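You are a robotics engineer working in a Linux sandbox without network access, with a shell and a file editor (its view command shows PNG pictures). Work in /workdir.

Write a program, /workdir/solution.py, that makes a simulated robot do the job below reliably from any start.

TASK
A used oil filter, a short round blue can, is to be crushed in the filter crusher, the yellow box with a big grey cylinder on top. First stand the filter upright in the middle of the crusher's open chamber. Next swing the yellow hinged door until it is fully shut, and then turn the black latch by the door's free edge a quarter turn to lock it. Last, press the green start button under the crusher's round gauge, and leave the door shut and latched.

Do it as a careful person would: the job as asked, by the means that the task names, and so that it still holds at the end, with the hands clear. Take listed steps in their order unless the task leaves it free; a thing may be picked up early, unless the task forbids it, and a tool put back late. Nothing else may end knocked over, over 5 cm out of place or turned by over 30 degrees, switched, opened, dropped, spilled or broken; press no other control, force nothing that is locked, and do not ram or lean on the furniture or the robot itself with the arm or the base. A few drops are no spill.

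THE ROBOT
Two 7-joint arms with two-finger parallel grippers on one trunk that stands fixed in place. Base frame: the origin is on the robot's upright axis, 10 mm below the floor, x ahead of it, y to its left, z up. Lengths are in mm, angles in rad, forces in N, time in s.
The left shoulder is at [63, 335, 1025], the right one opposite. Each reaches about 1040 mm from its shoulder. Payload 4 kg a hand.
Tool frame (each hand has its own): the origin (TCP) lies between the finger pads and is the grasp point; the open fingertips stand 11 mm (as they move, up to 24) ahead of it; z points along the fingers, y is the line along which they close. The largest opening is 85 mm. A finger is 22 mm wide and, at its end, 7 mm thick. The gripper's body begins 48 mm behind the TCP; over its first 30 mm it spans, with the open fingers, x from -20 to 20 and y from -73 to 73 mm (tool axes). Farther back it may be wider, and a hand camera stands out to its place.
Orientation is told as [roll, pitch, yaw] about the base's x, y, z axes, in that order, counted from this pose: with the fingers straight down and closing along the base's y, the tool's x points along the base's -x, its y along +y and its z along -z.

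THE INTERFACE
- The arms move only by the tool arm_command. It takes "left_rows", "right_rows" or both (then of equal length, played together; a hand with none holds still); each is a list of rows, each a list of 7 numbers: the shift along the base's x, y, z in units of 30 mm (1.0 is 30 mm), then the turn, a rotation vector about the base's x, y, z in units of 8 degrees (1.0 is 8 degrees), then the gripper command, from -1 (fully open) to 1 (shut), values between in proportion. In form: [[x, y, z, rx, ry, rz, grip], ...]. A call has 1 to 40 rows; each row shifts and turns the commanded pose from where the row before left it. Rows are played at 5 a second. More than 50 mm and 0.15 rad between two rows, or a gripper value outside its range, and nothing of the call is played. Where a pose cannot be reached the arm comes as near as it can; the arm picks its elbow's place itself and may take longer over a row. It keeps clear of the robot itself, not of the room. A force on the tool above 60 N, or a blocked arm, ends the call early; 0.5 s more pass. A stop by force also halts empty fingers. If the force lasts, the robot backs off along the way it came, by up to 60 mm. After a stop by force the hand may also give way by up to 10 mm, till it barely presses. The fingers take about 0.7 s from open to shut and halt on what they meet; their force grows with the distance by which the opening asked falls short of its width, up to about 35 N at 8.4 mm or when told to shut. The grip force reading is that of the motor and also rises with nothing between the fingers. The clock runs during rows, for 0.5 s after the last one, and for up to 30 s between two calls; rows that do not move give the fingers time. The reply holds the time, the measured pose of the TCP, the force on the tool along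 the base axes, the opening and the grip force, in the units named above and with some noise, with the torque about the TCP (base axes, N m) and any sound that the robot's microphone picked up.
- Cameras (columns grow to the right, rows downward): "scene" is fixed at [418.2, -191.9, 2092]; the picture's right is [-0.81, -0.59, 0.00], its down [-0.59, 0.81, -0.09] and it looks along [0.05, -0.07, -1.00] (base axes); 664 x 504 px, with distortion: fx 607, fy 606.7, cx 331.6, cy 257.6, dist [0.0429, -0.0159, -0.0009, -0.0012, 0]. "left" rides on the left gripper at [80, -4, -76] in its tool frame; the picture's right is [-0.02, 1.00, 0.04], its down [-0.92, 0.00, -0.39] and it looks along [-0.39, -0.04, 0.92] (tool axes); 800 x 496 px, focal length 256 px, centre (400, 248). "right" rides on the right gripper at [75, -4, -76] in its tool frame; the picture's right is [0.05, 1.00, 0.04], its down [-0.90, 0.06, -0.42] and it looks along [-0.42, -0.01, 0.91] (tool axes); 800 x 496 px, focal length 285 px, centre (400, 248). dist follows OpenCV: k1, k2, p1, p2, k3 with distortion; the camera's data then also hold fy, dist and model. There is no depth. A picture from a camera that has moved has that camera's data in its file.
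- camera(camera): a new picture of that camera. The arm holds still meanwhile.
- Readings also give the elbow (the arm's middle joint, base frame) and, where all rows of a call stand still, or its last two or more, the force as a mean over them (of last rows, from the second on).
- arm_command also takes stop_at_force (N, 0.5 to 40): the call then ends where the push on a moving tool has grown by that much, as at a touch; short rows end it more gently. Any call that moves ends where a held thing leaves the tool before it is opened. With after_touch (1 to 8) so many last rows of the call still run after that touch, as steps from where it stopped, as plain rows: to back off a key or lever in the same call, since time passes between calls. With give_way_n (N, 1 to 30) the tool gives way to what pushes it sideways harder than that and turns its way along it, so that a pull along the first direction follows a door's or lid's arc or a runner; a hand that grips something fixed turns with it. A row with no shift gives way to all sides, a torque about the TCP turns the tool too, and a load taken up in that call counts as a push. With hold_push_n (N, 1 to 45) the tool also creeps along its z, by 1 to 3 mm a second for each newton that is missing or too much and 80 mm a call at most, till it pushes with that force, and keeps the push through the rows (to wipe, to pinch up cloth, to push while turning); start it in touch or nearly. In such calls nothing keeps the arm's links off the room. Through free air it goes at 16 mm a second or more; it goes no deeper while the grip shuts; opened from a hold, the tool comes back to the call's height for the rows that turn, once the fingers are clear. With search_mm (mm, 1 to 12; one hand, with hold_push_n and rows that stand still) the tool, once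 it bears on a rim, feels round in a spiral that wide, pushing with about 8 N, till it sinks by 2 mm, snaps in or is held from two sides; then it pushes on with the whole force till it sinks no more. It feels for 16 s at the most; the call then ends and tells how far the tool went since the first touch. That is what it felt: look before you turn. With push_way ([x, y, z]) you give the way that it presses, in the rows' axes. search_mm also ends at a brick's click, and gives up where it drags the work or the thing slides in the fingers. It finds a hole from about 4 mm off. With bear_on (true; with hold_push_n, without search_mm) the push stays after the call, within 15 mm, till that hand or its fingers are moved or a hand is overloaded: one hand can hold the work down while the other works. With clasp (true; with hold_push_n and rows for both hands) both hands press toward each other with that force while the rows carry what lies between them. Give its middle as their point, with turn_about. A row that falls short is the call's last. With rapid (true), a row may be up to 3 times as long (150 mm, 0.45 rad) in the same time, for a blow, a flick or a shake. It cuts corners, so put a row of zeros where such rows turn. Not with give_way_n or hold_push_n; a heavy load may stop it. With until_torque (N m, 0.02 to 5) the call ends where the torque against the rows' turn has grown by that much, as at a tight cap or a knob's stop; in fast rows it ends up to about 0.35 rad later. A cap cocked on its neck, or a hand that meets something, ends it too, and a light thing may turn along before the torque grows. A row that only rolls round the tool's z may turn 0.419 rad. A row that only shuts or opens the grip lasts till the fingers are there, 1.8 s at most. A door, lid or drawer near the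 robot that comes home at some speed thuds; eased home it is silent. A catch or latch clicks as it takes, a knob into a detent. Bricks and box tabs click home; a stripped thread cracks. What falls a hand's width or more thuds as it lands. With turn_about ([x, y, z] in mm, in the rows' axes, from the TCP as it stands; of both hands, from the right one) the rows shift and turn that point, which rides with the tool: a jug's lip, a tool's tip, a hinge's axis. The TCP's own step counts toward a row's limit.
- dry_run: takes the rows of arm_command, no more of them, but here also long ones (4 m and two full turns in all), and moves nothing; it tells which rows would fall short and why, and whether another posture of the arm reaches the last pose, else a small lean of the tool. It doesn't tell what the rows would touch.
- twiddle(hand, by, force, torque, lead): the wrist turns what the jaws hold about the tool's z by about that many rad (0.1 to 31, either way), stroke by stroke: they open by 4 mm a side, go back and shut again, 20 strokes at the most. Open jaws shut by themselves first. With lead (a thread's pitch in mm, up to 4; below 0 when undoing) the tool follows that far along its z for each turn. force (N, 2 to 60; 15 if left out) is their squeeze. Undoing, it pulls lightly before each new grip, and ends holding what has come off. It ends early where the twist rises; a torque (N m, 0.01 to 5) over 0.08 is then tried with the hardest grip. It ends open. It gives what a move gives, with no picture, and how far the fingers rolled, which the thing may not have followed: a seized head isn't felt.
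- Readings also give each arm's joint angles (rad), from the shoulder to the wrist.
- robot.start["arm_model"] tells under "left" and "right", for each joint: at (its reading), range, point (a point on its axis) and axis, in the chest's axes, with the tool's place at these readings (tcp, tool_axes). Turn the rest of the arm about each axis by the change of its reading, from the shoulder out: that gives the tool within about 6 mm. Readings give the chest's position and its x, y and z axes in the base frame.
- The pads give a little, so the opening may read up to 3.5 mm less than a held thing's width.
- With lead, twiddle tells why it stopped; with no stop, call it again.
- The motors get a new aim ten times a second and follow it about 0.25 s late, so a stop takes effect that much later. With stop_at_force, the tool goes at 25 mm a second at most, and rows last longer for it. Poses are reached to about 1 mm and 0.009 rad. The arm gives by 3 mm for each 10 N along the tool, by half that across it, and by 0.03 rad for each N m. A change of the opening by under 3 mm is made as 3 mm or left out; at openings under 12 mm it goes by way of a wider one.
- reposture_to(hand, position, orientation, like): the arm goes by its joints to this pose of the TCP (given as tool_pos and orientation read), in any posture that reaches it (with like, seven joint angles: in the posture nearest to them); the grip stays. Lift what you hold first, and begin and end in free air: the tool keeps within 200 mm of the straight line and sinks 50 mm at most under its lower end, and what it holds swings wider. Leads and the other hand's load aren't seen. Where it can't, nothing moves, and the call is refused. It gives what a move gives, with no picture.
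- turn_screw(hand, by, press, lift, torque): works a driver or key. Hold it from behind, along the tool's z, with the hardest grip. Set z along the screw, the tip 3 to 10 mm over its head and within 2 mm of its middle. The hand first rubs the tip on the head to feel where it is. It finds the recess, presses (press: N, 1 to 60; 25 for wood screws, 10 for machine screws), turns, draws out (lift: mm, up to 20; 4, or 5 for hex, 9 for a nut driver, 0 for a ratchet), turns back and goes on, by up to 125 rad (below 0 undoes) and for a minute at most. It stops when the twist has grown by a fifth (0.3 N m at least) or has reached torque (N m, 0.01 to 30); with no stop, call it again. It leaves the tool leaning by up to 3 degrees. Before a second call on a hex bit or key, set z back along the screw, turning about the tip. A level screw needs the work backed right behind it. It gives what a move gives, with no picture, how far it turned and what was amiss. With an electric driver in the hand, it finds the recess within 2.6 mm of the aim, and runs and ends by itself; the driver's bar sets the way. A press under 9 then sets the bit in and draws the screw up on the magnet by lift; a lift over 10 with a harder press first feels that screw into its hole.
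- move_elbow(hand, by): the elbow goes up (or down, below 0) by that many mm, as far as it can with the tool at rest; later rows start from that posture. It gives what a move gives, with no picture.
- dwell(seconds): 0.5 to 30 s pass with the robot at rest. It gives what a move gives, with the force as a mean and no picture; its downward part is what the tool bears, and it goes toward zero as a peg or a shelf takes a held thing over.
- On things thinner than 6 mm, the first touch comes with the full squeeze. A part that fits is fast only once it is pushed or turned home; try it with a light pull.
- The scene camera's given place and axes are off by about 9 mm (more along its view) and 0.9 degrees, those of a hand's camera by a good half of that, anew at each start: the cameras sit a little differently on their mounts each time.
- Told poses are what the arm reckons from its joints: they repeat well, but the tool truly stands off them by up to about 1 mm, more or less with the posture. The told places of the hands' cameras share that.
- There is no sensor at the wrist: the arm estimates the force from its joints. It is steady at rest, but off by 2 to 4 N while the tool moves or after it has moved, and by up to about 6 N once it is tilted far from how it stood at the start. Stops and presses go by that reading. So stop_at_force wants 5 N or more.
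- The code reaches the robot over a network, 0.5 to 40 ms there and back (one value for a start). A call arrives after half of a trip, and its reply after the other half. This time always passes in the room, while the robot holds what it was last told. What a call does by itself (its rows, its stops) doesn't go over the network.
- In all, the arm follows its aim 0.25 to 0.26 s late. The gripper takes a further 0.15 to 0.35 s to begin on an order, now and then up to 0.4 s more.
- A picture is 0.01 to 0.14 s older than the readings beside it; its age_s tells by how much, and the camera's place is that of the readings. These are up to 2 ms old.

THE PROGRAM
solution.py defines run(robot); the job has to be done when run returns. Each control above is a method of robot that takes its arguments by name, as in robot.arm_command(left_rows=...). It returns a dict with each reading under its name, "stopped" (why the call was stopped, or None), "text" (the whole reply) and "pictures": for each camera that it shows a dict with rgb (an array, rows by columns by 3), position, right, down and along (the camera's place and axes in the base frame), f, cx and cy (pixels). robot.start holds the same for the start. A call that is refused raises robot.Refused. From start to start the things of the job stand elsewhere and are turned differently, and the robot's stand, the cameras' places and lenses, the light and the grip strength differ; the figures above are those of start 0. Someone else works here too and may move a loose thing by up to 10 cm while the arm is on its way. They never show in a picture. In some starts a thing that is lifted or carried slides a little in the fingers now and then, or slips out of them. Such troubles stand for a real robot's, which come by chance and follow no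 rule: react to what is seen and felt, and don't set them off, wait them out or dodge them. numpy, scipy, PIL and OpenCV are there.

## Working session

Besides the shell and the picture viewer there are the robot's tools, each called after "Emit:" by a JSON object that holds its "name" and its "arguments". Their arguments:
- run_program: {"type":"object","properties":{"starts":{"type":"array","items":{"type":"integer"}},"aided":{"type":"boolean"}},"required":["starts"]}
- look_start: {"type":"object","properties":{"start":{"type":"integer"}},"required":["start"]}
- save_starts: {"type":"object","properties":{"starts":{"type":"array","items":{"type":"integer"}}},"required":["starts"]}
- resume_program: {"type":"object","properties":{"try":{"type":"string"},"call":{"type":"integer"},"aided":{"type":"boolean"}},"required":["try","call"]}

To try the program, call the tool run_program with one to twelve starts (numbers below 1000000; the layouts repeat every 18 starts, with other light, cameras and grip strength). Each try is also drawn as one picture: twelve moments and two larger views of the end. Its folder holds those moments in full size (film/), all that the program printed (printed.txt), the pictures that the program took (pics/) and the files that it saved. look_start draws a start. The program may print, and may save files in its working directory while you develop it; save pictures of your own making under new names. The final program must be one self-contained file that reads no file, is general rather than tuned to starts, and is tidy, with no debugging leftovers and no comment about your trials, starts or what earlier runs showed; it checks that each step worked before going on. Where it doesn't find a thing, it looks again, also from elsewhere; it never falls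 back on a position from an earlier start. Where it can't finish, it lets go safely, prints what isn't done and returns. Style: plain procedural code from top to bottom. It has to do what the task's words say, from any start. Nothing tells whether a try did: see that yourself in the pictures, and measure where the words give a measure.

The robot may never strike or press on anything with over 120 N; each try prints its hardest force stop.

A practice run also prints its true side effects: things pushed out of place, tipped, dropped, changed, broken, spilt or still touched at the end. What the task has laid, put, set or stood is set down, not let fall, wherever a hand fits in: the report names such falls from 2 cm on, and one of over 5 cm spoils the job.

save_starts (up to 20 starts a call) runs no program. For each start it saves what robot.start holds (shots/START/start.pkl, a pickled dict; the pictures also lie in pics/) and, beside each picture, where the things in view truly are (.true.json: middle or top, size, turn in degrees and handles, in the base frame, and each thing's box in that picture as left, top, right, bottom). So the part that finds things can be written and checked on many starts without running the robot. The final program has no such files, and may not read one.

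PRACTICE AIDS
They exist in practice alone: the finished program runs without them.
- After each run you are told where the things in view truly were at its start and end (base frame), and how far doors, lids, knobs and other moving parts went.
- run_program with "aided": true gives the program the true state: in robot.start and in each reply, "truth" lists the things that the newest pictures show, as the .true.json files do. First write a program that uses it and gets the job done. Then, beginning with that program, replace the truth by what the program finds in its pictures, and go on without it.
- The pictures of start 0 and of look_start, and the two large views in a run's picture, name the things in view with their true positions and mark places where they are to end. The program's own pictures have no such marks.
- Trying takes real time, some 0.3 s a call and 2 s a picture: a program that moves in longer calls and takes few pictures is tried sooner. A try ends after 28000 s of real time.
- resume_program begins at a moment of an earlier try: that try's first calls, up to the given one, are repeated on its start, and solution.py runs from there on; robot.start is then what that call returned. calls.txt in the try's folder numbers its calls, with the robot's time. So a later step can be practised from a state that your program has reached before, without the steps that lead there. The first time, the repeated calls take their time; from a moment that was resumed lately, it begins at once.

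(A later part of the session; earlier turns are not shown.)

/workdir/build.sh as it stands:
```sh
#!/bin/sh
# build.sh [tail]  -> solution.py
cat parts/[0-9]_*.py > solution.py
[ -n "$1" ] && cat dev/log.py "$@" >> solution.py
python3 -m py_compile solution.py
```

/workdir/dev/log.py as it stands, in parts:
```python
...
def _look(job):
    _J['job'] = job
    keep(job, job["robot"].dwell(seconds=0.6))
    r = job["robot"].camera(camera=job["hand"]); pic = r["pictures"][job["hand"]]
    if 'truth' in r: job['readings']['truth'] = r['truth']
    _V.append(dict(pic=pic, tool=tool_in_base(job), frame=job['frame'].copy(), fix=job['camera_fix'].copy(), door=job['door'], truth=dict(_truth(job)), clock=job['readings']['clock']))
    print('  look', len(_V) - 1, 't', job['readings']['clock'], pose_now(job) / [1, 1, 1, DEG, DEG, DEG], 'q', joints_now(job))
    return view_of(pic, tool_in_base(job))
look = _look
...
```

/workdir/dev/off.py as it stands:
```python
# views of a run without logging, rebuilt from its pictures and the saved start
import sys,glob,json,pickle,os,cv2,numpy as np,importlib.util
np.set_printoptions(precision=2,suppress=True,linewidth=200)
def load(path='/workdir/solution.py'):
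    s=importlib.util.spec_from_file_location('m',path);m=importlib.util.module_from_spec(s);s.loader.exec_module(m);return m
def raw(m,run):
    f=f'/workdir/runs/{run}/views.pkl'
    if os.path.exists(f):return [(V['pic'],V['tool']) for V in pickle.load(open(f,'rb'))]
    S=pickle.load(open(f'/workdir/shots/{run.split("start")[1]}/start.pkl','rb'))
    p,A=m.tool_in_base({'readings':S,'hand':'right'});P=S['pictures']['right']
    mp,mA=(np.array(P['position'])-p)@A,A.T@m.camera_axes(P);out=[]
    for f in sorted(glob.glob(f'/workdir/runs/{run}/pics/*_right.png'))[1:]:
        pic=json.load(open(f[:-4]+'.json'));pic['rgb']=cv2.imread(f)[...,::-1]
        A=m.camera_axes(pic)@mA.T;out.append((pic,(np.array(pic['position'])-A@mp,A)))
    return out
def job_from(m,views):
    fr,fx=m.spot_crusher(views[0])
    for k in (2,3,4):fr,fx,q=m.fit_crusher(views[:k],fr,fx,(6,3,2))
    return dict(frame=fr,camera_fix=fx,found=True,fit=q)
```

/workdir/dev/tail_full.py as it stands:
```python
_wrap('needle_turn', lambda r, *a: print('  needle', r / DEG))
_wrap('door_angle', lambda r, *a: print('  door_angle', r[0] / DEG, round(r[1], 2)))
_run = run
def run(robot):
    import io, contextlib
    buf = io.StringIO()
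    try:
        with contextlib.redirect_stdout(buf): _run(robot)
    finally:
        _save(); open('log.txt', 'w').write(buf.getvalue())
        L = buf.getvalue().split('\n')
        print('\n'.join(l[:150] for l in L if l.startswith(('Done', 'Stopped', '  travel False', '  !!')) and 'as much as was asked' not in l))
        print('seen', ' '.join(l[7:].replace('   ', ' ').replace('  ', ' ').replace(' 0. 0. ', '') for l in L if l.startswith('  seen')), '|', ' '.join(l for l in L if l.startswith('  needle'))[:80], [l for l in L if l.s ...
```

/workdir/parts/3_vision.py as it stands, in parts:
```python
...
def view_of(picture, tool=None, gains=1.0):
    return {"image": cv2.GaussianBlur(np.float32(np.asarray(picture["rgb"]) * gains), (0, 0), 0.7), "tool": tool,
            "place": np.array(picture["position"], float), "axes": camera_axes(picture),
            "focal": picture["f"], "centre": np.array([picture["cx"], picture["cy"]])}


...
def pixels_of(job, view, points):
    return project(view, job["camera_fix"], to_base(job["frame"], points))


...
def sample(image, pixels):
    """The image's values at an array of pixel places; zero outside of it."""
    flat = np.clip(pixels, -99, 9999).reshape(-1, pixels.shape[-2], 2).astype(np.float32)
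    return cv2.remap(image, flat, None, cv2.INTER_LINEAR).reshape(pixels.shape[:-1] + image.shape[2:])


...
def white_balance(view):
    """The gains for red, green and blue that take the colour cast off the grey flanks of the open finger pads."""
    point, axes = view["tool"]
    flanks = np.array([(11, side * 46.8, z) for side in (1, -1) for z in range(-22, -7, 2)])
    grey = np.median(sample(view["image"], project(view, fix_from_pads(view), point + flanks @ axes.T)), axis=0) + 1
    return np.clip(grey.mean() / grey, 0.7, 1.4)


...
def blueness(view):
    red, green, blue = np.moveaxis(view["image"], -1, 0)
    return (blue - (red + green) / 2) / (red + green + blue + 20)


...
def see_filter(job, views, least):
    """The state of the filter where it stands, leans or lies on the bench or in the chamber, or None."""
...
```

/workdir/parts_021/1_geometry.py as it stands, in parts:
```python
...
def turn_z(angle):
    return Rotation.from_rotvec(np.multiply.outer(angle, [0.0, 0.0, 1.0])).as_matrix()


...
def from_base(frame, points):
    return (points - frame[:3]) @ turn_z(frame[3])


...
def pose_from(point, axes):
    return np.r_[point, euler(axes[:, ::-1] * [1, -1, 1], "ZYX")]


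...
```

View /tmp/m.png

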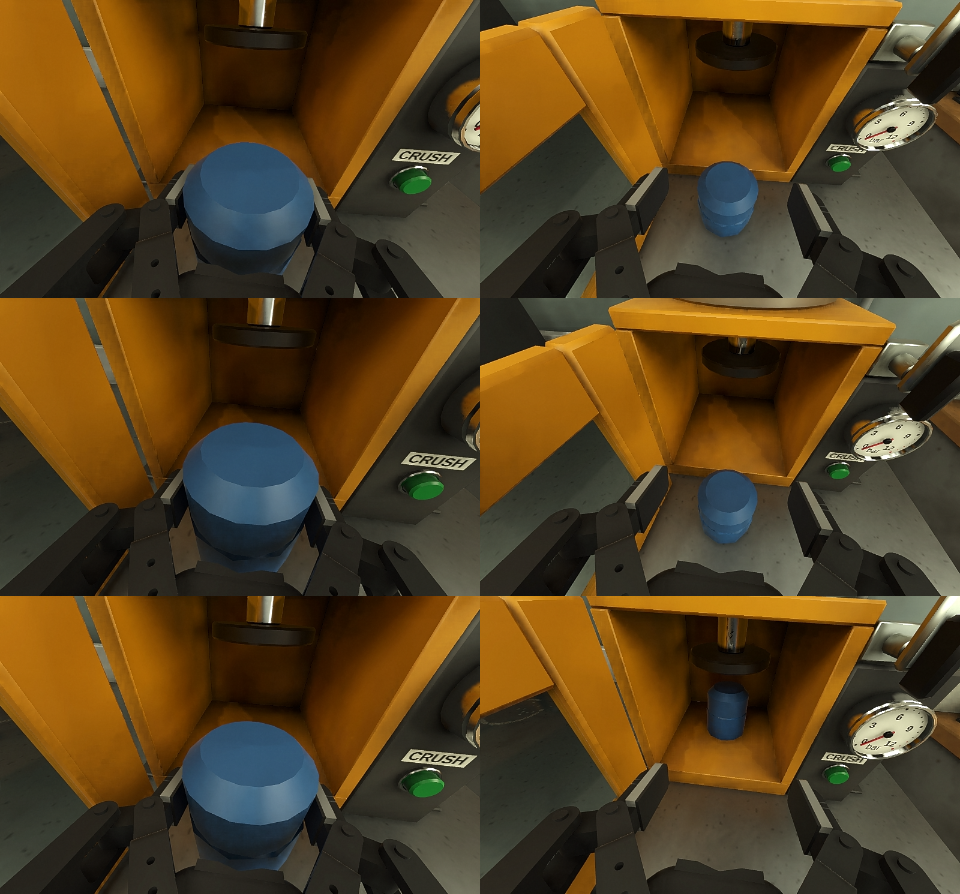

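Emit:
{"name": "run_program", "arguments": {"starts": [1010,1020,1021,1022,1023,1024,1025,36000,36001,36002,36003,36004]}}

```text
start 1010: the program ran to its end; ended at 191 s after 87 calls; force stops 0; side effects: none; picture: runs/023_start1010/film.png
truly, at the start (base frame, mm): used oil filter middle [546.0, -187.0, 912.0], turned -113.0 degrees; filter crusher chamber top [880.0, -48.0, 917.0], turned -86.0 degrees; filter crusher door middle [618.0, 70.0, 1009.0], turned to 108.2 degrees (shut 0.0, open 110.0); filter crusher door latch middle [735.0, -187.0, 1108.0], turned to 90.0 degrees (shut 0.0, open 90.0); filter crusher start button middle [766.0, -213.0, 957.0], slid to -0.0 (shut 0.0, open 5.0); filter dome middle [546.0, -187.0, 951.0], slid to 0.0 (shut 0.0, open 38.0); screenwash jug middle [501.0, 404.0, 957.0], turned -173.0 degrees
truly, at the end (base frame, mm): used oil filter middle [880.0, -48.0, 942.0], turned -85.0 degrees; filter crusher chamber top [880.0, -48.0, 917.0], turned -86.0 degrees; filter crusher door middle [748.0, -63.0, 1009.0], turned to -0.0 degrees (shut 0.0, open 110.0); filter crusher door latch middle [735.0, -182.0, 1103.0], turned to -0.0 degrees (shut 0.0, open 90.0); filter crusher start button middle [766.0, -213.0, 957.0], slid to -0.0 (shut 0.0, open 5.0); oil filter crusher gauge needle middle [749.0, -208.0, 1031.0], turned to 0.0 degrees (shut 0.0, open 270.0); crusher ram middle [880.0, -48.0, 1098.0], slid to 0.1 (shut 0.0, open 85.0); filter dome middle [880.0, -48.0, 943.0], slid to 38.0 (shut 0.0, open 38.0); coolant jug middle [477.0, 709.0, 957.0], turned -176.0 degrees
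truly, parts that move: filter crusher door turns from 0 (shut) to 110 (open) degrees: 108.2 at the start, 0 to 108.2 on the way, -0 at the end; filter crusher door latch turns from 0 (shut) to 90 (open) degrees: 90 at the start, -0 to 90 on the way, -0 at the end; filter crusher start button slides from 0 (shut) to 5 (open) mm: -0 at the start, -0 to 5 on the way, -0 at the end; filter dome slides from 0 (shut) to 38 (open) mm: 0 at the start, 0 to 38 on the way, 38 at the end; oil filter crusher gauge needle turns from 0 (shut) to 270 (open) degrees: -0 at the start, -0 to 168 on the way, 0 at the end; crusher ram slides from 0 (shut) to 85 (open) mm: 0.1 at the start, 0.1 to 79.6 on the way, 0.1 at the end
Done: the filter is in the chamber, the door is shut and latched, and the crusher was started.

start 1020: the program ran to its end; ended at 161 s after 74 calls; force stops 0; side effects: none; picture: runs/023_start1020/film.png
truly, at the start (base frame, mm): used oil filter middle [686.0, -309.0, 905.0], turned 7.0 degrees; filter crusher chamber top [899.0, -59.0, 910.0], turned -88.0 degrees; filter crusher door middle [640.0, 39.0, 1002.0], turned to 92.2 degrees (shut 0.0, open 110.0); filter crusher door latch middle [748.0, -191.0, 1101.0], turned to 90.0 degrees (shut 0.0, open 90.0); filter crusher start button middle [778.0, -218.0, 950.0], slid to -0.0 (shut 0.0, open 5.0)
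truly, at the end (base frame, mm): used oil filter middle [902.0, -60.0, 935.0], turned -13.0 degrees; filter crusher chamber top [899.0, -59.0, 910.0], turned -88.0 degrees; filter crusher door middle [766.0, -68.0, 1002.0], turned to -0.0 degrees (shut 0.0, open 110.0); filter crusher door latch middle [748.0, -186.0, 1096.0], turned to -0.0 degrees (shut 0.0, open 90.0); filter crusher start button middle [778.0, -218.0, 950.0], slid to -0.0 (shut 0.0, open 5.0); oil filter crusher gauge needle middle [761.0, -213.0, 1024.0], turned to 0.0 degrees (shut 0.0, open 270.0); filter dome middle [902.0, -60.0, 936.0], slid to 38.0 (shut 0.0, open 38.0)
truly, parts that move: filter crusher door turns from 0 (shut) to 110 (open) degrees: 92.2 at the start, -0 to 92.2 on the way, -0 at the end; filter crusher door latch turns from 0 (shut) to 90 (open) degrees: 90 at the start, -0 to 90 on the way, -0 at the end; filter crusher start button slides from 0 (shut) to 5 (open) mm: -0 at the start, -0 to 3.3 on the way, -0 at the end; filter dome slides from 0 (shut) to 38 (open) mm: 0 at the start, 0 to 38 on the way, 38 at the end; oil filter crusher gauge needle turns from 0 (shut) to 270 (open) degrees: -0 at the start, -0 to 168 on the way, 0 at the end; crusher ram slides from 0 (shut) to 85 (open) mm: 0.1 at the start, 0.1 to 79.6 on the way, 0.1 at the end
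Done: the filter is in the chamber, the door is shut and latched, and the crusher was started.

start 1021: the program ran to its end; ended at 180 s after 84 calls; force stops 0; side effects: none; picture: runs/023_start1021/film.png
truly, at the start (base frame, mm): used oil filter middle [461.0, -413.0, 901.0], turned -152.0 degrees; filter crusher chamber top [821.0, -211.0, 906.0], turned -96.0 degrees; filter crusher door middle [582.0, -58.0, 998.0], turned to 103.0 degrees (shut 0.0, open 110.0); filter crusher door latch middle [654.0, -321.0, 1097.0], turned to 90.0 degrees (shut 0.0, open 90.0); filter crusher start button middle [679.0, -352.0, 946.0], slid to -0.0 (shut 0.0, open 5.0); filter dome middle [461.0, -413.0, 940.0], slid to 0.0 (shut 0.0, open 38.0); oil filter crusher gauge needle middle [664.0, -344.0, 1020.0], turned to -0.0 degrees (shut 0.0, open 270.0); crusher ram middle [821.0, -211.0, 1087.0], slid to 0.1 (shut 0.0, open 85.0)
truly, at the end (base frame, mm): used oil filter middle [821.0, -211.0, 931.0], turned 172.0 degrees; filter crusher chamber top [821.0, -211.0, 906.0], turned -96.0 degrees; filter crusher door middle [689.0, -201.0, 998.0], turned to -0.0 degrees (shut 0.0, open 110.0); filter crusher door latch middle [654.0, -316.0, 1092.0], turned to -0.0 degrees (shut 0.0, open 90.0); filter crusher start button middle [679.0, -352.0, 946.0], slid to -0.0 (shut 0.0, open 5.0); oil filter crusher gauge needle middle [664.0, -344.0, 1020.0], turned to 0.0 degrees (shut 0.0, open 270.0); crusher ram middle [821.0, -211.0, 1087.0], slid to 0.1 (shut 0.0, open 85.0); filter dome middle [821.0, -211.0, 932.0], slid to 38.0 (shut 0.0, open 38.0)
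truly, parts that move: filter crusher door turns from 0 (shut) to 110 (open) degrees: 103 at the start, -0 to 103 on the way, -0 at the end; filter crusher door latch turns from 0 (shut) to 90 (open) degrees: 90 at the start, -0 to 90 on the way, -0 at the end; filter crusher start button slides from 0 (shut) to 5 (open) mm: -0 at the start, -0 to 4.2 on the way, -0 at the end; filter dome slides from 0 (shut) to 38 (open) mm: 0 at the start, 0 to 38 on the way, 38 at the end; oil filter crusher gauge needle turns from 0 (shut) to 270 (open) degrees: -0 at the start, -0 to 168 on the way, 0 at the end; crusher ram slides from 0 (shut) to 85 (open) mm: 0.1 at the start, 0.1 to 79.6 on the way, 0.1 at the end
Done: the filter is in the chamber, the door is shut and latched, and the crusher was started.

start 1022: the program ran to its end; ended at 171 s after 81 calls; force stops 0; side effects: none; picture: runs/023_start1022/film.png
truly, at the start (base frame, mm): used oil filter middle [692.0, -59.0, 911.0], turned 175.0 degrees; filter crusher chamber top [885.0, -56.0, 916.0], turned -85.0 degrees; filter crusher door middle [622.0, 55.0, 1008.0], turned to 105.2 degrees (shut 0.0, open 110.0); filter crusher door latch middle [740.0, -196.0, 1107.0], turned to 90.0 degrees (shut 0.0, open 90.0); filter crusher start button middle [771.0, -221.0, 956.0], slid to -0.0 (shut 0.0, open 5.0); oil filter crusher gauge needle middle [754.0, -217.0, 1030.0], turned to -0.0 degrees (shut 0.0, open 270.0)
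truly, at the end (base frame, mm): used oil filter middle [886.0, -58.0, 941.0], turned 175.0 degrees; filter crusher chamber top [885.0, -56.0, 916.0], turned -85.0 degrees; filter crusher door middle [753.0, -71.0, 1008.0], turned to -0.0 degrees (shut 0.0, open 110.0); filter crusher door latch middle [740.0, -190.0, 1102.0], turned to 0.0 degrees (shut 0.0, open 90.0); filter crusher start button middle [771.0, -221.0, 956.0], slid to -0.0 (shut 0.0, open 5.0); oil filter crusher gauge needle middle [754.0, -217.0, 1030.0], turned to 0.0 degrees (shut 0.0, open 270.0); filter dome middle [886.0, -58.0, 942.0], slid to 38.0 (shut 0.0, open 38.0); screenwash jug middle [485.0, 636.0, 956.0], turned -175.0 degrees
truly, parts that move: filter crusher door turns from 0 (shut) to 110 (open) degrees: 105.2 at the start, -0 to 105.2 on the way, -0 at the end; filter crusher door latch turns from 0 (shut) to 90 (open) degrees: 90 at the start, -0 to 90 on the way, 0 at the end; filter crusher start button slides from 0 (shut) to 5 (open) mm: -0 at the start, -0 to 3.9 on the way, -0 at the end; oil filter crusher gauge needle turns from 0 (shut) to 270 (open) degrees: -0 at the start, -0 to 168 on the way, 0 at the end; filter dome slides from 0 (shut) to 38 (open) mm: 0 at the start, 0 to 38 on the way, 38 at the end; crusher ram slides from 0 (shut) to 85 (open) mm: 0.1 at the start, 0.1 to 79.6 on the way, 0.1 at the end
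Done: the filter is in the chamber, the door is shut and latched, and the crusher was started.

start 1023: the program ran to its end; ended at 237 s after 114 calls; force stops 0; side effects: none; picture: runs/023_start1023/film.png
truly, at the start (base frame, mm): used oil filter middle [540.0, -358.0, 897.0], turned 152.0 degrees; filter crusher chamber top [845.0, -165.0, 902.0], turned -94.0 degrees; filter crusher door middle [598.0, -43.0, 994.0], turned to 91.8 degrees (shut 0.0, open 110.0); filter crusher door latch middle [682.0, -282.0, 1093.0], turned to 90.0 degrees (shut 0.0, open 90.0); filter crusher start button middle [709.0, -311.0, 942.0], slid to -0.0 (shut 0.0, open 5.0); filter dome middle [540.0, -358.0, 936.0], slid to 0.0 (shut 0.0, open 38.0); oil filter crusher gauge needle middle [693.0, -304.0, 1016.0], turned to -0.0 degrees (shut 0.0, open 270.0); screenwash jug middle [579.0, 383.0, 942.0], turned -165.0 degrees
truly, at the end (base frame, mm): used oil filter middle [847.0, -164.0, 927.0], turned -179.0 degrees; filter crusher chamber top [845.0, -165.0, 902.0], turned -94.0 degrees; filter crusher door middle [713.0, -160.0, 994.0], turned to -0.0 degrees (shut 0.0, open 110.0); filter crusher door latch middle [682.0, -276.0, 1088.0], turned to -0.0 degrees (shut 0.0, open 90.0); filter crusher start button middle [709.0, -311.0, 942.0], slid to -0.0 (shut 0.0, open 5.0); oil filter crusher gauge needle middle [693.0, -304.0, 1016.0], turned to 0.0 degrees (shut 0.0, open 270.0); crusher ram middle [845.0, -165.0, 1083.0], slid to 0.1 (shut 0.0, open 85.0); filter dome middle [847.0, -164.0, 928.0], slid to 38.0 (shut 0.0, open 38.0)
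truly, parts that move: filter crusher door turns from 0 (shut) to 110 (open) degrees: 91.8 at the start, -0 to 91.8 on the way, -0 at the end; filter crusher door latch turns from 0 (shut) to 90 (open) degrees: 90 at the start, -0 to 90 on the way, -0 at the end; filter crusher start button slides from 0 (shut) to 5 (open) mm: -0 at the start, -0 to 4.4 on the way, -0 at the end; filter dome slides from 0 (shut) to 38 (open) mm: 0 at the start, 0 to 38 on the way, 38 at the end; oil filter crusher gauge needle turns from 0 (shut) to 270 (open) degrees: -0 at the start, -0 to 168 on the way, 0 at the end; crusher ram slides from 0 (shut) to 85 (open) mm: 0.1 at the start, 0.1 to 79.6 on the way, 0.1 at the end
Done: the filter is in the chamber, the door is shut and latched, and the crusher was started.

start 1024: the program ran to its end; ended at 179 s after 87 calls; force stops 0; side effects: none; picture: runs/023_start1024/film.png
truly, at the start (base frame, mm): used oil filter middle [692.0, -107.0, 913.0], turned -123.0 degrees; filter crusher chamber top [879.0, -29.0, 918.0], turned -85.0 degrees; filter crusher door middle [616.0, 84.0, 1011.0], turned to 106.1 degrees (shut 0.0, open 110.0); filter crusher door latch middle [734.0, -168.0, 1109.0], turned to 90.0 degrees (shut 0.0, open 90.0); filter crusher start button middle [765.0, -194.0, 958.0], slid to -0.0 (shut 0.0, open 5.0)
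truly, at the end (base frame, mm): used oil filter middle [880.0, -29.0, 943.0], turned -123.0 degrees; filter crusher chamber top [879.0, -29.0, 918.0], turned -85.0 degrees; filter crusher door middle [747.0, -44.0, 1011.0], turned to -0.0 degrees (shut 0.0, open 110.0); filter crusher door latch middle [734.0, -163.0, 1104.0], turned to -0.0 degrees (shut 0.0, open 90.0); filter crusher start button middle [765.0, -194.0, 958.0], slid to -0.0 (shut 0.0, open 5.0); oil filter crusher gauge needle middle [748.0, -189.0, 1032.0], turned to 0.0 degrees (shut 0.0, open 270.0); crusher ram middle [879.0, -29.0, 1099.0], slid to 0.1 (shut 0.0, open 85.0); filter dome middle [880.0, -29.0, 944.0], slid to 38.0 (shut 0.0, open 38.0)
truly, parts that move: filter crusher door turns from 0 (shut) to 110 (open) degrees: 106.1 at the start, -0 to 106.1 on the way, -0 at the end; filter crusher door latch turns from 0 (shut) to 90 (open) degrees: 90 at the start, -0 to 90 on the way, -0 at the end; filter crusher start button slides from 0 (shut) to 5 (open) mm: -0 at the start, -0 to 3.1 on the way, -0 at the end; filter dome slides from 0 (shut) to 38 (open) mm: 0 at the start, 0 to 38 on the way, 38 at the end; crusher ram slides from 0 (shut) to 85 (open) mm: 0.1 at the start, 0.1 to 79.6 on the way, 0.1 at the end; oil filter crusher gauge needle turns from 0 (shut) to 270 (open) degrees: -0 at the start, -0 to 168 on the way, 0 at the end; battery charger power switch turns from 0 (shut) to 90 (open) degrees: -0 at the start, -0 to -0 on the way, -0 at the end
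Done: the filter is in the chamber, the door is shut and latched, and the crusher was started.

start 1025: the program ran to its end; ended at 206 s after 99 calls; force stops 0; side effects: none; picture: runs/023_start1025/film.png
truly, at the start (base frame, mm): used oil filter middle [585.0, -265.0, 909.0], turned -20.0 degrees; filter crusher chamber top [874.0, -171.0, 914.0], turned -97.0 degrees; filter crusher door middle [636.0, -16.0, 1006.0], turned to 102.4 degrees (shut 0.0, open 110.0); filter crusher door latch middle [705.0, -279.0, 1105.0], turned to 90.0 degrees (shut 0.0, open 90.0); filter crusher start button middle [730.0, -310.0, 954.0], slid to -0.0 (shut 0.0, open 5.0); filter dome middle [585.0, -265.0, 948.0], slid to 0.0 (shut 0.0, open 38.0); oil filter crusher gauge needle middle [714.0, -302.0, 1028.0], turned to -0.0 degrees (shut 0.0, open 270.0)
truly, at the end (base frame, mm): used oil filter middle [872.0, -172.0, 939.0], turned -30.0 degrees; filter crusher chamber top [874.0, -171.0, 914.0], turned -97.0 degrees; filter crusher door middle [741.0, -159.0, 1006.0], turned to -0.0 degrees (shut 0.0, open 110.0); filter crusher door latch middle [705.0, -274.0, 1100.0], turned to -0.0 degrees (shut 0.0, open 90.0); filter crusher start button middle [730.0, -310.0, 954.0], slid to -0.0 (shut 0.0, open 5.0); oil filter crusher gauge needle middle [714.0, -302.0, 1028.0], turned to 0.0 degrees (shut 0.0, open 270.0); crusher ram middle [874.0, -171.0, 1095.0], slid to 0.1 (shut 0.0, open 85.0); filter dome middle [872.0, -172.0, 940.0], slid to 38.0 (shut 0.0, open 38.0)
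truly, parts that move: filter crusher door turns from 0 (shut) to 110 (open) degrees: 102.4 at the start, -0 to 102.4 on the way, -0 at the end; filter crusher door latch turns from 0 (shut) to 90 (open) degrees: 90 at the start, -0 to 90 on the way, -0 at the end; filter crusher start button slides from 0 (shut) to 5 (open) mm: -0 at the start, -0 to 4.5 on the way, -0 at the end; filter dome slides from 0 (shut) to 38 (open) mm: 0 at the start, 0 to 38 on the way, 38 at the end; oil filter crusher gauge needle turns from 0 (shut) to 270 (open) degrees: -0 at the start, -0 to 168 on the way, 0 at the end; crusher ram slides from 0 (shut) to 85 (open) mm: 0.1 at the start, 0.1 to 79.6 on the way, 0.1 at the end
Done: the filter is in the chamber, the door is shut and latched, and the crusher was started.

start 36000: the program ran to its end; ended at 176 s after 79 calls; force stops 0; side effects: none; picture: runs/023_start36000/film.png
truly, at the start (base frame, mm): used oil filter middle [729.0, -311.0, 915.0], turned 131.0 degrees; filter crusher chamber top [891.0, -10.0, 920.0], turned -86.0 degrees; filter crusher door middle [629.0, 104.0, 1012.0], turned to 105.6 degrees (shut 0.0, open 110.0); filter crusher door latch middle [746.0, -148.0, 1111.0], turned to 90.0 degrees (shut 0.0, open 90.0); filter crusher start button middle [776.0, -174.0, 960.0], slid to -0.0 (shut 0.0, open 5.0)
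truly, at the end (base frame, mm): used oil filter middle [895.0, -9.0, 945.0], turned 130.0 degrees; filter crusher chamber top [891.0, -10.0, 920.0], turned -86.0 degrees; filter crusher door middle [759.0, -24.0, 1012.0], turned to -0.0 degrees (shut 0.0, open 110.0); filter crusher door latch middle [745.0, -143.0, 1106.0], turned to 0.0 degrees (shut 0.0, open 90.0); filter crusher start button middle [776.0, -174.0, 960.0], slid to -0.0 (shut 0.0, open 5.0); oil filter crusher gauge needle middle [759.0, -169.0, 1034.0], turned to 0.0 degrees (shut 0.0, open 270.0); crusher ram middle [891.0, -10.0, 1101.0], slid to 0.1 (shut 0.0, open 85.0); filter dome middle [895.0, -9.0, 946.0], slid to 38.0 (shut 0.0, open 38.0); coolant jug middle [491.0, 765.0, 960.0], turned -176.0 degrees
truly, parts that move: filter crusher door turns from 0 (shut) to 110 (open) degrees: 105.6 at the start, -0 to 105.6 on the way, -0 at the end; filter crusher door latch turns from 0 (shut) to 90 (open) degrees: 90 at the start, -0 to 90 on the way, 0 at the end; filter crusher start button slides from 0 (shut) to 5 (open) mm: -0 at the start, -0 to 0.7 on the way, -0 at the end; filter dome slides from 0 (shut) to 38 (open) mm: 0 at the start, 0 to 38 on the way, 38 at the end; oil filter crusher gauge needle turns from 0 (shut) to 270 (open) degrees: -0 at the start, -0 to 168.3 on the way, 0 at the end; crusher ram slides from 0 (shut) to 85 (open) mm: 0.1 at the start, 0.1 to 79.6 on the way, 0.1 at the end
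Done: the filter is in the chamber, the door is shut and latched, and the crusher was started.

start 36001: the program ran to its end; ended at 185 s after 86 calls; force stops 0; side effects: none; picture: runs/023_start36001/film.png
truly, at the start (base frame, mm): used oil filter middle [577.0, -226.0, 897.0], turned -66.0 degrees; filter crusher chamber top [890.0, -115.0, 902.0], turned -91.0 degrees; filter crusher door middle [638.0, 16.0, 994.0], turned to 102.4 degrees (shut 0.0, open 110.0); filter crusher door latch middle [732.0, -239.0, 1093.0], turned to 90.0 degrees (shut 0.0, open 90.0); filter crusher start button middle [760.0, -268.0, 942.0], slid to -0.0 (shut 0.0, open 5.0); filter dome middle [577.0, -226.0, 936.0], slid to 0.0 (shut 0.0, open 38.0); oil filter crusher gauge needle middle [744.0, -261.0, 1016.0], turned to -0.0 degrees (shut 0.0, open 270.0)
truly, at the end (base frame, mm): used oil filter middle [890.0, -116.0, 927.0], turned -46.0 degrees; filter crusher chamber top [890.0, -115.0, 902.0], turned -91.0 degrees; filter crusher door middle [757.0, -116.0, 994.0], turned to -0.0 degrees (shut 0.0, open 110.0); filter crusher door latch middle [733.0, -234.0, 1088.0], turned to -0.0 degrees (shut 0.0, open 90.0); filter crusher start button middle [760.0, -268.0, 942.0], slid to -0.0 (shut 0.0, open 5.0); oil filter crusher gauge needle middle [744.0, -261.0, 1016.0], turned to 0.0 degrees (shut 0.0, open 270.0); crusher ram middle [890.0, -115.0, 1083.0], slid to 0.1 (shut 0.0, open 85.0); filter dome middle [890.0, -116.0, 928.0], slid to 38.0 (shut 0.0, open 38.0)
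truly, parts that move: filter crusher door turns from 0 (shut) to 110 (open) degrees: 102.4 at the start, -0 to 102.4 on the way, -0 at the end; filter crusher door latch turns from 0 (shut) to 90 (open) degrees: 90 at the start, -0 to 90 on the way, -0 at the end; filter crusher start button slides from 0 (shut) to 5 (open) mm: -0 at the start, -0 to 2.4 on the way, -0 at the end; filter dome slides from 0 (shut) to 38 (open) mm: 0 at the start, 0 to 38 on the way, 38 at the end; oil filter crusher gauge needle turns from 0 (shut) to 270 (open) degrees: -0 at the start, -0 to 168 on the way, 0 at the end; crusher ram slides from 0 (shut) to 85 (open) mm: 0.1 at the start, 0.1 to 79.6 on the way, 0.1 at the end
Done: the filter is in the chamber, the door is shut and latched, and the crusher was started.

start 36002: the program ran to its end; ended at 190 s after 88 calls; force stops 0; side effects: none; picture: runs/023_start36002/film.png
truly, at the start (base frame, mm): used oil filter middle [546.0, -187.0, 912.0], turned -113.0 degrees; filter crusher chamber top [880.0, -48.0, 917.0], turned -86.0 degrees; filter crusher door middle [618.0, 70.0, 1009.0], turned to 108.2 degrees (shut 0.0, open 110.0); filter crusher door latch middle [735.0, -187.0, 1108.0], turned to 90.0 degrees (shut 0.0, open 90.0); filter crusher start button middle [766.0, -213.0, 957.0], slid to -0.0 (shut 0.0, open 5.0); filter dome middle [546.0, -187.0, 951.0], slid to 0.0 (shut 0.0, open 38.0); oil filter crusher gauge needle middle [749.0, -208.0, 1031.0], turned to -0.0 degrees (shut 0.0, open 270.0); screenwash jug middle [501.0, 404.0, 957.0], turned -173.0 degrees
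truly, at the end (base frame, mm): used oil filter middle [880.0, -51.0, 942.0], turned -84.0 degrees; filter crusher chamber top [880.0, -48.0, 917.0], turned -86.0 degrees; filter crusher door middle [748.0, -63.0, 1009.0], turned to -0.0 degrees (shut 0.0, open 110.0); filter crusher door latch middle [735.0, -182.0, 1103.0], turned to -0.0 degrees (shut 0.0, open 90.0); filter crusher start button middle [766.0, -213.0, 957.0], slid to -0.0 (shut 0.0, open 5.0); oil filter crusher gauge needle middle [749.0, -208.0, 1031.0], turned to 0.0 degrees (shut 0.0, open 270.0); crusher ram middle [880.0, -48.0, 1098.0], slid to 0.1 (shut 0.0, open 85.0); filter dome middle [880.0, -51.0, 943.0], slid to 38.0 (shut 0.0, open 38.0)
truly, parts that move: filter crusher door turns from 0 (shut) to 110 (open) degrees: 108.2 at the start, -0 to 108.2 on the way, -0 at the end; filter crusher door latch turns from 0 (shut) to 90 (open) degrees: 90 at the start, -0 to 90 on the way, -0 at the end; filter crusher start button slides from 0 (shut) to 5 (open) mm: -0 at the start, -0 to 0.9 on the way, -0 at the end; filter dome slides from 0 (shut) to 38 (open) mm: 0 at the start, 0 to 38 on the way, 38 at the end; oil filter crusher gauge needle turns from 0 (shut) to 270 (open) degrees: -0 at the start, -0 to 168.4 on the way, 0 at the end; crusher ram slides from 0 (shut) to 85 (open) mm: 0.1 at the start, 0.1 to 79.6 on the way, 0.1 at the end
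Done: the filter is in the chamber, the door is shut and latched, and the crusher was started.

start 36003: the program ran to its end; ended at 173 s after 80 calls; force stops 0; side effects: none; picture: runs/023_start36003/film.png
truly, at the start (base frame, mm): used oil filter middle [461.0, -95.0, 903.0], turned 78.0 degrees; filter crusher chamber top [840.0, -128.0, 908.0], turned -92.0 degrees; filter crusher door middle [590.0, -1.0, 1000.0], turned to 97.1 degrees (shut 0.0, open 110.0); filter crusher door latch middle [680.0, -249.0, 1099.0], turned to 90.0 degrees (shut 0.0, open 90.0); filter crusher start button middle [707.0, -278.0, 948.0], slid to -0.0 (shut 0.0, open 5.0); filter dome middle [461.0, -95.0, 942.0], slid to 0.0 (shut 0.0, open 38.0); oil filter crusher gauge needle middle [691.0, -271.0, 1022.0], turned to -0.0 degrees (shut 0.0, open 270.0)
truly, at the end (base frame, mm): used oil filter middle [840.0, -129.0, 933.0], turned 88.0 degrees; filter crusher chamber top [840.0, -128.0, 908.0], turned -92.0 degrees; filter crusher door middle [707.0, -127.0, 1000.0], turned to -0.0 degrees (shut 0.0, open 110.0); filter crusher door latch middle [680.0, -243.0, 1094.0], turned to -0.0 degrees (shut 0.0, open 90.0); filter crusher start button middle [707.0, -278.0, 948.0], slid to -0.0 (shut 0.0, open 5.0); oil filter crusher gauge needle middle [691.0, -271.0, 1022.0], turned to 0.0 degrees (shut 0.0, open 270.0); crusher ram middle [840.0, -128.0, 1089.0], slid to 0.1 (shut 0.0, open 85.0); filter dome middle [840.0, -129.0, 934.0], slid to 38.0 (shut 0.0, open 38.0)
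truly, parts that move: filter crusher door turns from 0 (shut) to 110 (open) degrees: 97.1 at the start, -0 to 97.1 on the way, -0 at the end; filter crusher door latch turns from 0 (shut) to 90 (open) degrees: 90 at the start, -0 to 90 on the way, -0 at the end; filter crusher start button slides from 0 (shut) to 5 (open) mm: -0 at the start, -0 to 5 on the way, -0 at the end; filter dome slides from 0 (shut) to 38 (open) mm: 0 at the start, 0 to 38 on the way, 38 at the end; oil filter crusher gauge needle turns from 0 (shut) to 270 (open) degrees: -0 at the start, -0 to 168 on the way, 0 at the end; crusher ram slides from 0 (shut) to 85 (open) mm: 0.1 at the start, 0.1 to 79.6 on the way, 0.1 at the end
Done: the filter is in the chamber, the door is shut and latched, and the crusher was started.

start 36004: the program ran to its end; ended at 193 s after 91 calls; force stops 0; side effects: none; picture: runs/023_start36004/film.png
truly, at the start (base frame, mm): used oil filter middle [514.0, -207.0, 900.0], turned 110.0 degrees; filter crusher chamber top [866.0, -82.0, 905.0], turned -89.0 degrees; filter crusher door middle [610.0, 46.0, 998.0], turned to 105.2 degrees (shut 0.0, open 110.0); filter crusher door latch middle [713.0, -211.0, 1096.0], turned to 90.0 degrees (shut 0.0, open 90.0); filter crusher start button middle [742.0, -239.0, 945.0], slid to -0.0 (shut 0.0, open 5.0); filter dome middle [514.0, -207.0, 939.0], slid to 0.0 (shut 0.0, open 38.0); oil filter crusher gauge needle middle [725.0, -233.0, 1019.0], turned to -0.0 degrees (shut 0.0, open 270.0); crusher ram middle [866.0, -82.0, 1086.0], slid to 0.1 (shut 0.0, open 85.0)
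truly, at the end (base frame, mm): used oil filter middle [868.0, -83.0, 930.0], turned 140.0 degrees; filter crusher chamber top [866.0, -82.0, 905.0], turned -89.0 degrees; filter crusher door middle [733.0, -88.0, 998.0], turned to -0.0 degrees (shut 0.0, open 110.0); filter crusher door latch middle [713.0, -206.0, 1091.0], turned to -0.0 degrees (shut 0.0, open 90.0); filter crusher start button middle [742.0, -239.0, 945.0], slid to -0.0 (shut 0.0, open 5.0); oil filter crusher gauge needle middle [725.0, -233.0, 1019.0], turned to 0.0 degrees (shut 0.0, open 270.0); crusher ram middle [866.0, -82.0, 1086.0], slid to 0.1 (shut 0.0, open 85.0); filter dome middle [868.0, -83.0, 931.0], slid to 38.0 (shut 0.0, open 38.0)
truly, parts that move: filter crusher door turns from 0 (shut) to 110 (open) degrees: 105.2 at the start, 0 to 105.2 on the way, -0 at the end; filter crusher door latch turns from 0 (shut) to 90 (open) degrees: 90 at the start, -0 to 90 on the way, -0 at the end; filter crusher start button slides from 0 (shut) to 5 (open) mm: -0 at the start, -0 to 5 on the way, -0 at the end; filter dome slides from 0 (shut) to 38 (open) mm: 0 at the start, 0 to 38 on the way, 38 at the end; oil filter crusher gauge needle turns from 0 (shut) to 270 (open) degrees: -0 at the start, -0 to 168 on the way, 0 at the end; crusher ram slides from 0 (shut) to 85 (open) mm: 0.1 at the start, 0.1 to 79.6 on the way, 0.1 at the end
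Done: the filter is in the chamber, the door is shut and latched, and the crusher was started.
```

Emit:
{"name": "save_starts", "arguments": {"starts": [1020,1021,1022,1023,1024,1025,36000,36001,36002,36003,36004]}}

```text
shots/1020: start.pkl, pics/000_scene.true.json, pics/000_right.true.json, pics/000_left.true.json
shots/1021: start.pkl, pics/000_scene.true.json, pics/000_right.true.json, pics/000_left.true.json
shots/1022: start.pkl, pics/000_scene.true.json, pics/000_right.true.json, pics/000_left.true.json
shots/1023: start.pkl, pics/000_scene.true.json, pics/000_right.true.json, pics/000_left.true.json
shots/1024: start.pkl, pics/000_scene.true.json, pics/000_right.true.json, pics/000_left.true.json
shots/1025: start.pkl, pics/000_scene.true.json, pics/000_right.true.json, pics/000_left.true.json
shots/36000: start.pkl, pics/000_scene.true.json, pics/000_right.true.json, pics/000_left.true.json
shots/36001: start.pkl, pics/000_scene.true.json, pics/000_right.true.json, pics/000_left.true.json
shots/36002: start.pkl, pics/000_scene.true.json, pics/000_right.true.json, pics/000_left.true.json
shots/36003: start.pkl, pics/000_scene.true.json, pics/000_right.true.json, pics/000_left.true.json
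shots/36004: start.pkl, pics/000_scene.true.json, pics/000_right.true.json, pics/000_left.true.json
```

```bash
cd /workdir/dev; cat > story.py <<'EOF'
from off import *
from multiprocessing import Pool
m=load()
def one(d):
    run=os.path.basename(d);R=raw(m,run);g=m.white_balance(m.view_of(*R[0]));V=[m.view_of(*r,g) for r in R];job=job_from(m,V)
    pickle.dump(job,open(d+'/job.pkl','wb'))
    def see(vs):
        fits=[];ff=m.fit_filter
        def w(*x):
            r=ff(*x);fits.append(r);return r
        m.fit_filter=w;s=m.see_filter(job,vs,0.3);m.fit_filter=ff
        return '-' if s is None else '(%d,%d%s|%.1f)'%(s[0],s[1],' lean' if s[4] else '',[f[0] for f in fits if f[1] is s][0])
    s=run[4:].ljust(12)+'g%.2f '%(g[2]/g[0])+see(V[:4])
    for v in V[4:-2]:
        pose=m.pose_from(m.from_base(job['frame'],v['tool'][0]),m.turn_z(-job['frame'][3])@v['tool'][1])
        if abs(pose[0]+176)<6 and abs(pose[2]-62)<4:
            rim=pose[:3]+m.turn_z(pose[3]+np.linspace(-.5,.5,9))@[26.5,0,89-45-7]
            a,b=(m.sample(m.blueness(v),m.pixels_of(job,v,rim+[0,0,r])) for r in(-4.5,4.5));s+=' sit%.1f'%np.median(a-b)
        else:s+=' '+see([v])
    return s
if __name__=='__main__':
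    print('\n'.join(Pool(2).map(one,[f for p in sys.argv[1:] for f in sorted(glob.glob(f'/workdir/runs/{p}*'))])))
EOF
OMP_NUM_THREADS=1 python3 story.py 021 023; tail -13 ../runs/023_start36000/calls.txt | tr '\n' ';'; echo;  tail -13 ../runs/021_start1008/calls.txt | tr '\n' ';'
```

```text
start1008   g1.16 (-184,-288|1.0) (-183,-289|1.0) (-184,-288|1.0) sit0.6 (1,0|0.7)
start1009   g0.92 (-312,-115|1.0) (-312,-117|1.0) (-311,-117|1.0) sit0.0 (-176,0|1.0) (-176,0|1.0) (-175,0|1.0) sit0.5 (0,0|0.8)
start1010   g1.45 (-343,-111|1.0) (-344,-111|1.0) (-345,-111|1.0) sit0.6 (-1,-2|0.9) (0,-2|1.0) (0,-1|0.6) (0,-1|0.6) (-1,-2|1.0) -
start1011   g1.19 (-380,17|1.0) (-381,17|1.0) (-381,17|1.0) sit-0.0 (-178,0|1.0) (-179,0|1.0) (-178,0|1.0) sit0.6 (-186,-1|1.0) (-186,-1|1.0) (-186,-1|1.0) sit0.6 (0,0|1.0)
start1012   g1.25 (-353,-119|1.0) (-353,-119|1.0) (-353,-119|1.0) sit0.6 (-1,2|1.0)
start1013   g1.18 (-362,84|0.9) (-363,83|1.0) (-363,83|1.0) sit0.5 (0,1|0.9)
start1014   g1.13 (-364,-83|1.0) (-365,-82|1.0) (-365,-82|1.0) sit0.5 (1,0|0.6)
start1015   g1.29 (-287,22|1.0) (-287,23|1.0) (-288,22|1.0) sit0.5 (-2,0|0.9)
start1016   g1.12 (-401,198|0.3) (-380,186|1.0) (-380,186|1.0) (-380,186|1.0) (-380,186|0.8) sit0.6 (3,-1|0.9)
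start1017   g1.17 (-330,-216|0.9) (-329,-216|1.0) (-330,-217|1.0) sit0.6 (-1,0|0.9)
start1018   g1.08 (-285,-60|1.0) (-285,-60|1.0) (-285,-61|1.0) sit0.5 (0,0|0.9)
start1019   g1.30 (-289,-167|0.8) (-288,-168|1.0) (-289,-168|1.0) sit0.6 (0,0|0.6)
start1010   g1.45 (-343,-111|1.0) (-345,-111|1.0) (-345,-111|1.0) sit0.6 (-1,0|1.0)
start1020   g1.23 (-220,-244|0.9) (-221,-242|1.0) (-222,-242|1.0) sit0.5 (1,0|1.0)
start1021   g1.04 (-337,-237|0.7) (-338,-237|1.0) (-338,-237|1.0) sit0.5 (0,0|0.9)
start1022   g1.16 (-193,12|1.0) (-193,14|1.0) (-193,13|1.0) sit0.7 (0,0|1.0)
start1023   g1.24 (-293,-211|0.8) (-292,-213|1.0) (-292,-213|1.0) sit0.0 (-174,-8|1.0) (-174,-8|1.0) (-175,-8|1.0) (-168,1|0.6) (-173,2|1.0) (-173,2|1.0) (-173,2|1.0) sit0.5 (1,3|0.6)
start1024   g1.34 (-192,-62|1.0) (-192,-61|1.0) (-194,-62|1.0) sit0.6 (0,1|0.9)
start1025   g0.99 (-275,-126|1.0) (-275,-127|1.0) (-275,-127|1.0) sit0.6 (-191,-19|0.9) (-191,-19|1.0) (-191,-19|1.0) sit0.6 (-3,0|1.0)
start36000  g1.16 (-183,-289|1.0) (-183,-288|1.0) (-184,-288|1.0) sit0.6 (1,2|0.9)
start36001  g1.17 (-311,-116|1.0) (-311,-115|1.0) (-311,-116|1.0) sit0.7 (0,0|0.9)
start36002  g1.05 (-344,-111|1.0) (-344,-112|1.0) (-344,-112|1.0) sit0.6 (-1,-2|0.9)
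start36003  g1.13 (-381,17|1.0) (-380,16|1.0) (-381,16|1.0) sit0.6 (0,0|0.7)
start36004  g1.30 (-353,-118|1.0) (-353,-119|1.0) (-353,-119|1.0) sit0.7 (1,0|0.9)
67 152.2 s reposture_to;68 154.3 s reposture_to;69 156.6 s arm_command;70 159.6 s arm_command;71 161.7 s arm_command;72 162.8 s dwell;73 162.9 s camera;74 165.2 s reposture_to;75 167.4 s reposture_to;76 169.5 s arm_command;77 175.1 s dwell;78 176.2 s dwell;79 176.2 s camera;
70 157.9 s reposture_to;71 159.9 s reposture_to;72 162.0 s arm_command;73 165.1 s arm_command;74 167.2 s arm_command;75 168.4 s dwell;76 168.4 s camera;77 170.8 s reposture_to;78 172.9 s reposture_to;79 174.9 s arm_command;80 180.4 s dwell;81 181.5 s dwell;82 181.6 s camera;
```

```bash
cd /workdir; cp solution.py final_023.py; sed -i 's/    return view_of(pic, tool_in_base(job))/    return view_of(pic, tool_in_base(job), job["gains"])/' dev/log.py; ./build.sh dev/tail_full.py
```

```text
(no output)
```

Emit:
{"name": "run_program", "arguments": {"starts": [1023,1025,36000], "aided": true}}

```text
start 1023: the program ran to its end; ended at 239 s after 115 calls; force stops 0; side effects: none; picture: runs/025_start1023/film.png
truly, at the start (base frame, mm): used oil filter middle [540.0, -358.0, 897.0], turned 152.0 degrees; filter crusher chamber top [845.0, -165.0, 902.0], turned -94.0 degrees; filter crusher door middle [598.0, -43.0, 994.0], turned to 91.8 degrees (shut 0.0, open 110.0); filter crusher door latch middle [682.0, -282.0, 1093.0], turned to 90.0 degrees (shut 0.0, open 90.0); filter crusher start button middle [709.0, -311.0, 942.0], slid to -0.0 (shut 0.0, open 5.0); filter dome middle [540.0, -358.0, 936.0], slid to 0.0 (shut 0.0, open 38.0); oil filter crusher gauge needle middle [693.0, -304.0, 1016.0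], turned to -0.0 degrees (shut 0.0, open 270.0); screenwash jug middle [579.0, 383.0, 942.0], turned -165.0 degrees
truly, at the end (base frame, mm): used oil filter middle [847.0, -164.0, 927.0], turned -172.0 degrees; filter crusher chamber top [845.0, -165.0, 902.0], turned -94.0 degrees; filter crusher door middle [713.0, -160.0, 994.0], turned to -0.0 degrees (shut 0.0, open 110.0); filter crusher door latch middle [682.0, -276.0, 1088.0], turned to -0.0 degrees (shut 0.0, open 90.0); filter crusher start button middle [709.0, -311.0, 942.0], slid to -0.0 (shut 0.0, open 5.0); oil filter crusher gauge needle middle [693.0, -304.0, 1016.0], turned to 0.0 degrees (shut 0.0, open 270.0); crusher ram middle [845.0, -165.0, 1083.0], slid to 0.1 (shut 0.0, open 85.0); filter dome middle [847.0, -164.0, 928.0], slid to 38.0 (shut 0.0, open 38.0)
truly, parts that move: filter crusher door turns from 0 (shut) to 110 (open) degrees: 91.8 at the start, -0 to 91.8 on the way, -0 at the end; filter crusher door latch turns from 0 (shut) to 90 (open) degrees: 90 at the start, -0 to 90 on the way, -0 at the end; filter crusher start button slides from 0 (shut) to 5 (open) mm: -0 at the start, -0 to 4.4 on the way, -0 at the end; filter dome slides from 0 (shut) to 38 (open) mm: 0 at the start, 0 to 38 on the way, 38 at the end; oil filter crusher gauge needle turns from 0 (shut) to 270 (open) degrees: -0 at the start, -0 to 168 on the way, 0 at the end; crusher ram slides from 0 (shut) to 85 (open) mm: 0.1 at the start, 0.1 to 79.6 on the way, 0.1 at the end
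Done: the filter is in the chamber, the door is shut and latched, and the crusher was started.
seen [-293.6 -211.8 15.  0.  0. ] [-292.8 -213. 15.  0.  0. ] [-292.7 -213.3 15.  0.  0. ] [-166.6 -12.8 15.  0.  0. ] [-167. -12.7 15.  0.  0. ] [-166.9 -12.5 15.  0.  0. ] [-168.9 0.7 15.  0.  0. ] [-168.5 0.4 15.  0.  0. ] [-168.6 0.3 15.  0.  0. ] [-0. 1.8 45.] |   needle 168.0   needle 0.0 ['  door_angle -0.5 0.5']

start 1025: the program ran to its end; ended at 208 s after 99 calls; force stops 0; side effects: none; picture: runs/025_start1025/film.png
truly, at the start (base frame, mm): used oil filter middle [585.0, -265.0, 909.0], turned -20.0 degrees; filter crusher chamber top [874.0, -171.0, 914.0], turned -97.0 degrees; filter crusher door middle [636.0, -16.0, 1006.0], turned to 102.4 degrees (shut 0.0, open 110.0); filter crusher door latch middle [705.0, -279.0, 1105.0], turned to 90.0 degrees (shut 0.0, open 90.0); filter crusher start button middle [730.0, -310.0, 954.0], slid to -0.0 (shut 0.0, open 5.0); filter dome middle [585.0, -265.0, 948.0], slid to 0.0 (shut 0.0, open 38.0); oil filter crusher gauge needle middle [714.0, -302.0, 1028.0], turned to -0.0 degrees (shut 0.0, open 270.0)
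truly, at the end (base frame, mm): used oil filter middle [874.0, -172.0, 939.0], turned -4.0 degrees; filter crusher chamber top [874.0, -171.0, 914.0], turned -97.0 degrees; filter crusher door middle [741.0, -159.0, 1006.0], turned to -0.0 degrees (shut 0.0, open 110.0); filter crusher door latch middle [705.0, -274.0, 1100.0], turned to -0.0 degrees (shut 0.0, open 90.0); filter crusher start button middle [730.0, -310.0, 954.0], slid to -0.0 (shut 0.0, open 5.0); oil filter crusher gauge needle middle [714.0, -302.0, 1028.0], turned to 0.0 degrees (shut 0.0, open 270.0); crusher ram middle [874.0, -171.0, 1095.0], slid to 0.1 (shut 0.0, open 85.0); filter dome middle [874.0, -172.0, 940.0], slid to 38.0 (shut 0.0, open 38.0)
truly, parts that move: filter crusher door turns from 0 (shut) to 110 (open) degrees: 102.4 at the start, -0 to 102.4 on the way, -0 at the end; filter crusher door latch turns from 0 (shut) to 90 (open) degrees: 90 at the start, -0 to 90 on the way, -0 at the end; filter crusher start button slides from 0 (shut) to 5 (open) mm: -0 at the start, -0 to 4.4 on the way, -0 at the end; filter dome slides from 0 (shut) to 38 (open) mm: 0 at the start, 0 to 38 on the way, 38 at the end; oil filter crusher gauge needle turns from 0 (shut) to 270 (open) degrees: -0 at the start, -0 to 168 on the way, 0 at the end; crusher ram slides from 0 (shut) to 85 (open) mm: 0.1 at the start, 0.1 to 79.6 on the way, 0.1 at the end
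Done: the filter is in the chamber, the door is shut and latched, and the crusher was started.
seen [-275.8 -126.8 15.  0.  0. ] [-275.4 -128. 15.  0.  0. ] [-275.4 -128. 15.  0.  0. ] [-179.7 -0.5 15.  0.  0. ] [-179.3 -0.6 15.  0.  0. ] [-179.5 -0.6 15.  0.  0. ] [-1.9 0.2 45.] |   needle 171.0   needle 0.0 ['  door_angle -0.25 0.51']

start 36000: the program ran to its end; ended at 176 s after 82 calls; force stops 0; side effects: none; picture: runs/025_start36000/film.png
truly, at the start (base frame, mm): used oil filter middle [729.0, -311.0, 915.0], turned 131.0 degrees; filter crusher chamber top [891.0, -10.0, 920.0], turned -86.0 degrees; filter crusher door middle [629.0, 104.0, 1012.0], turned to 105.6 degrees (shut 0.0, open 110.0); filter crusher door latch middle [746.0, -148.0, 1111.0], turned to 90.0 degrees (shut 0.0, open 90.0); filter crusher start button middle [776.0, -174.0, 960.0], slid to -0.0 (shut 0.0, open 5.0)
truly, at the end (base frame, mm): used oil filter middle [892.0, -9.0, 945.0], turned 131.0 degrees; filter crusher chamber top [891.0, -10.0, 920.0], turned -86.0 degrees; filter crusher door middle [759.0, -24.0, 1012.0], turned to -0.0 degrees (shut 0.0, open 110.0); filter crusher door latch middle [745.0, -143.0, 1106.0], turned to -0.0 degrees (shut 0.0, open 90.0); filter crusher start button middle [776.0, -174.0, 960.0], slid to -0.0 (shut 0.0, open 5.0); oil filter crusher gauge needle middle [759.0, -169.0, 1034.0], turned to 0.0 degrees (shut 0.0, open 270.0); crusher ram middle [891.0, -10.0, 1101.0], slid to 0.1 (shut 0.0, open 85.0); filter dome middle [892.0, -9.0, 946.0], slid to 38.0 (shut 0.0, open 38.0); coolant jug middle [491.0, 765.0, 960.0], turned -176.0 degrees
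truly, parts that move: filter crusher door turns from 0 (shut) to 110 (open) degrees: 105.6 at the start, -0 to 105.6 on the way, -0 at the end; filter crusher door latch turns from 0 (shut) to 90 (open) degrees: 90 at the start, -0 to 90 on the way, -0 at the end; filter crusher start button slides from 0 (shut) to 5 (open) mm: -0 at the start, -0 to 0.9 on the way, -0 at the end; filter dome slides from 0 (shut) to 38 (open) mm: 0 at the start, 0 to 38 on the way, 38 at the end; oil filter crusher gauge needle turns from 0 (shut) to 270 (open) degrees: -0 at the start, -0 to 168.4 on the way, 0 at the end; crusher ram slides from 0 (shut) to 85 (open) mm: 0.1 at the start, 0.1 to 79.6 on the way, 0.1 at the end
Done: the filter is in the chamber, the door is shut and latched, and the crusher was started.
seen [-183.4 -289.7 15.  0.  0. ] [-184.3 -289.1 15.  0.  0. ] [-184.4 -288.6 15.  0.  0. ] [-1.1 1.2 45.] |   needle 168.0   needle 0.0 ['  door_angle -0.5 0.52']
```

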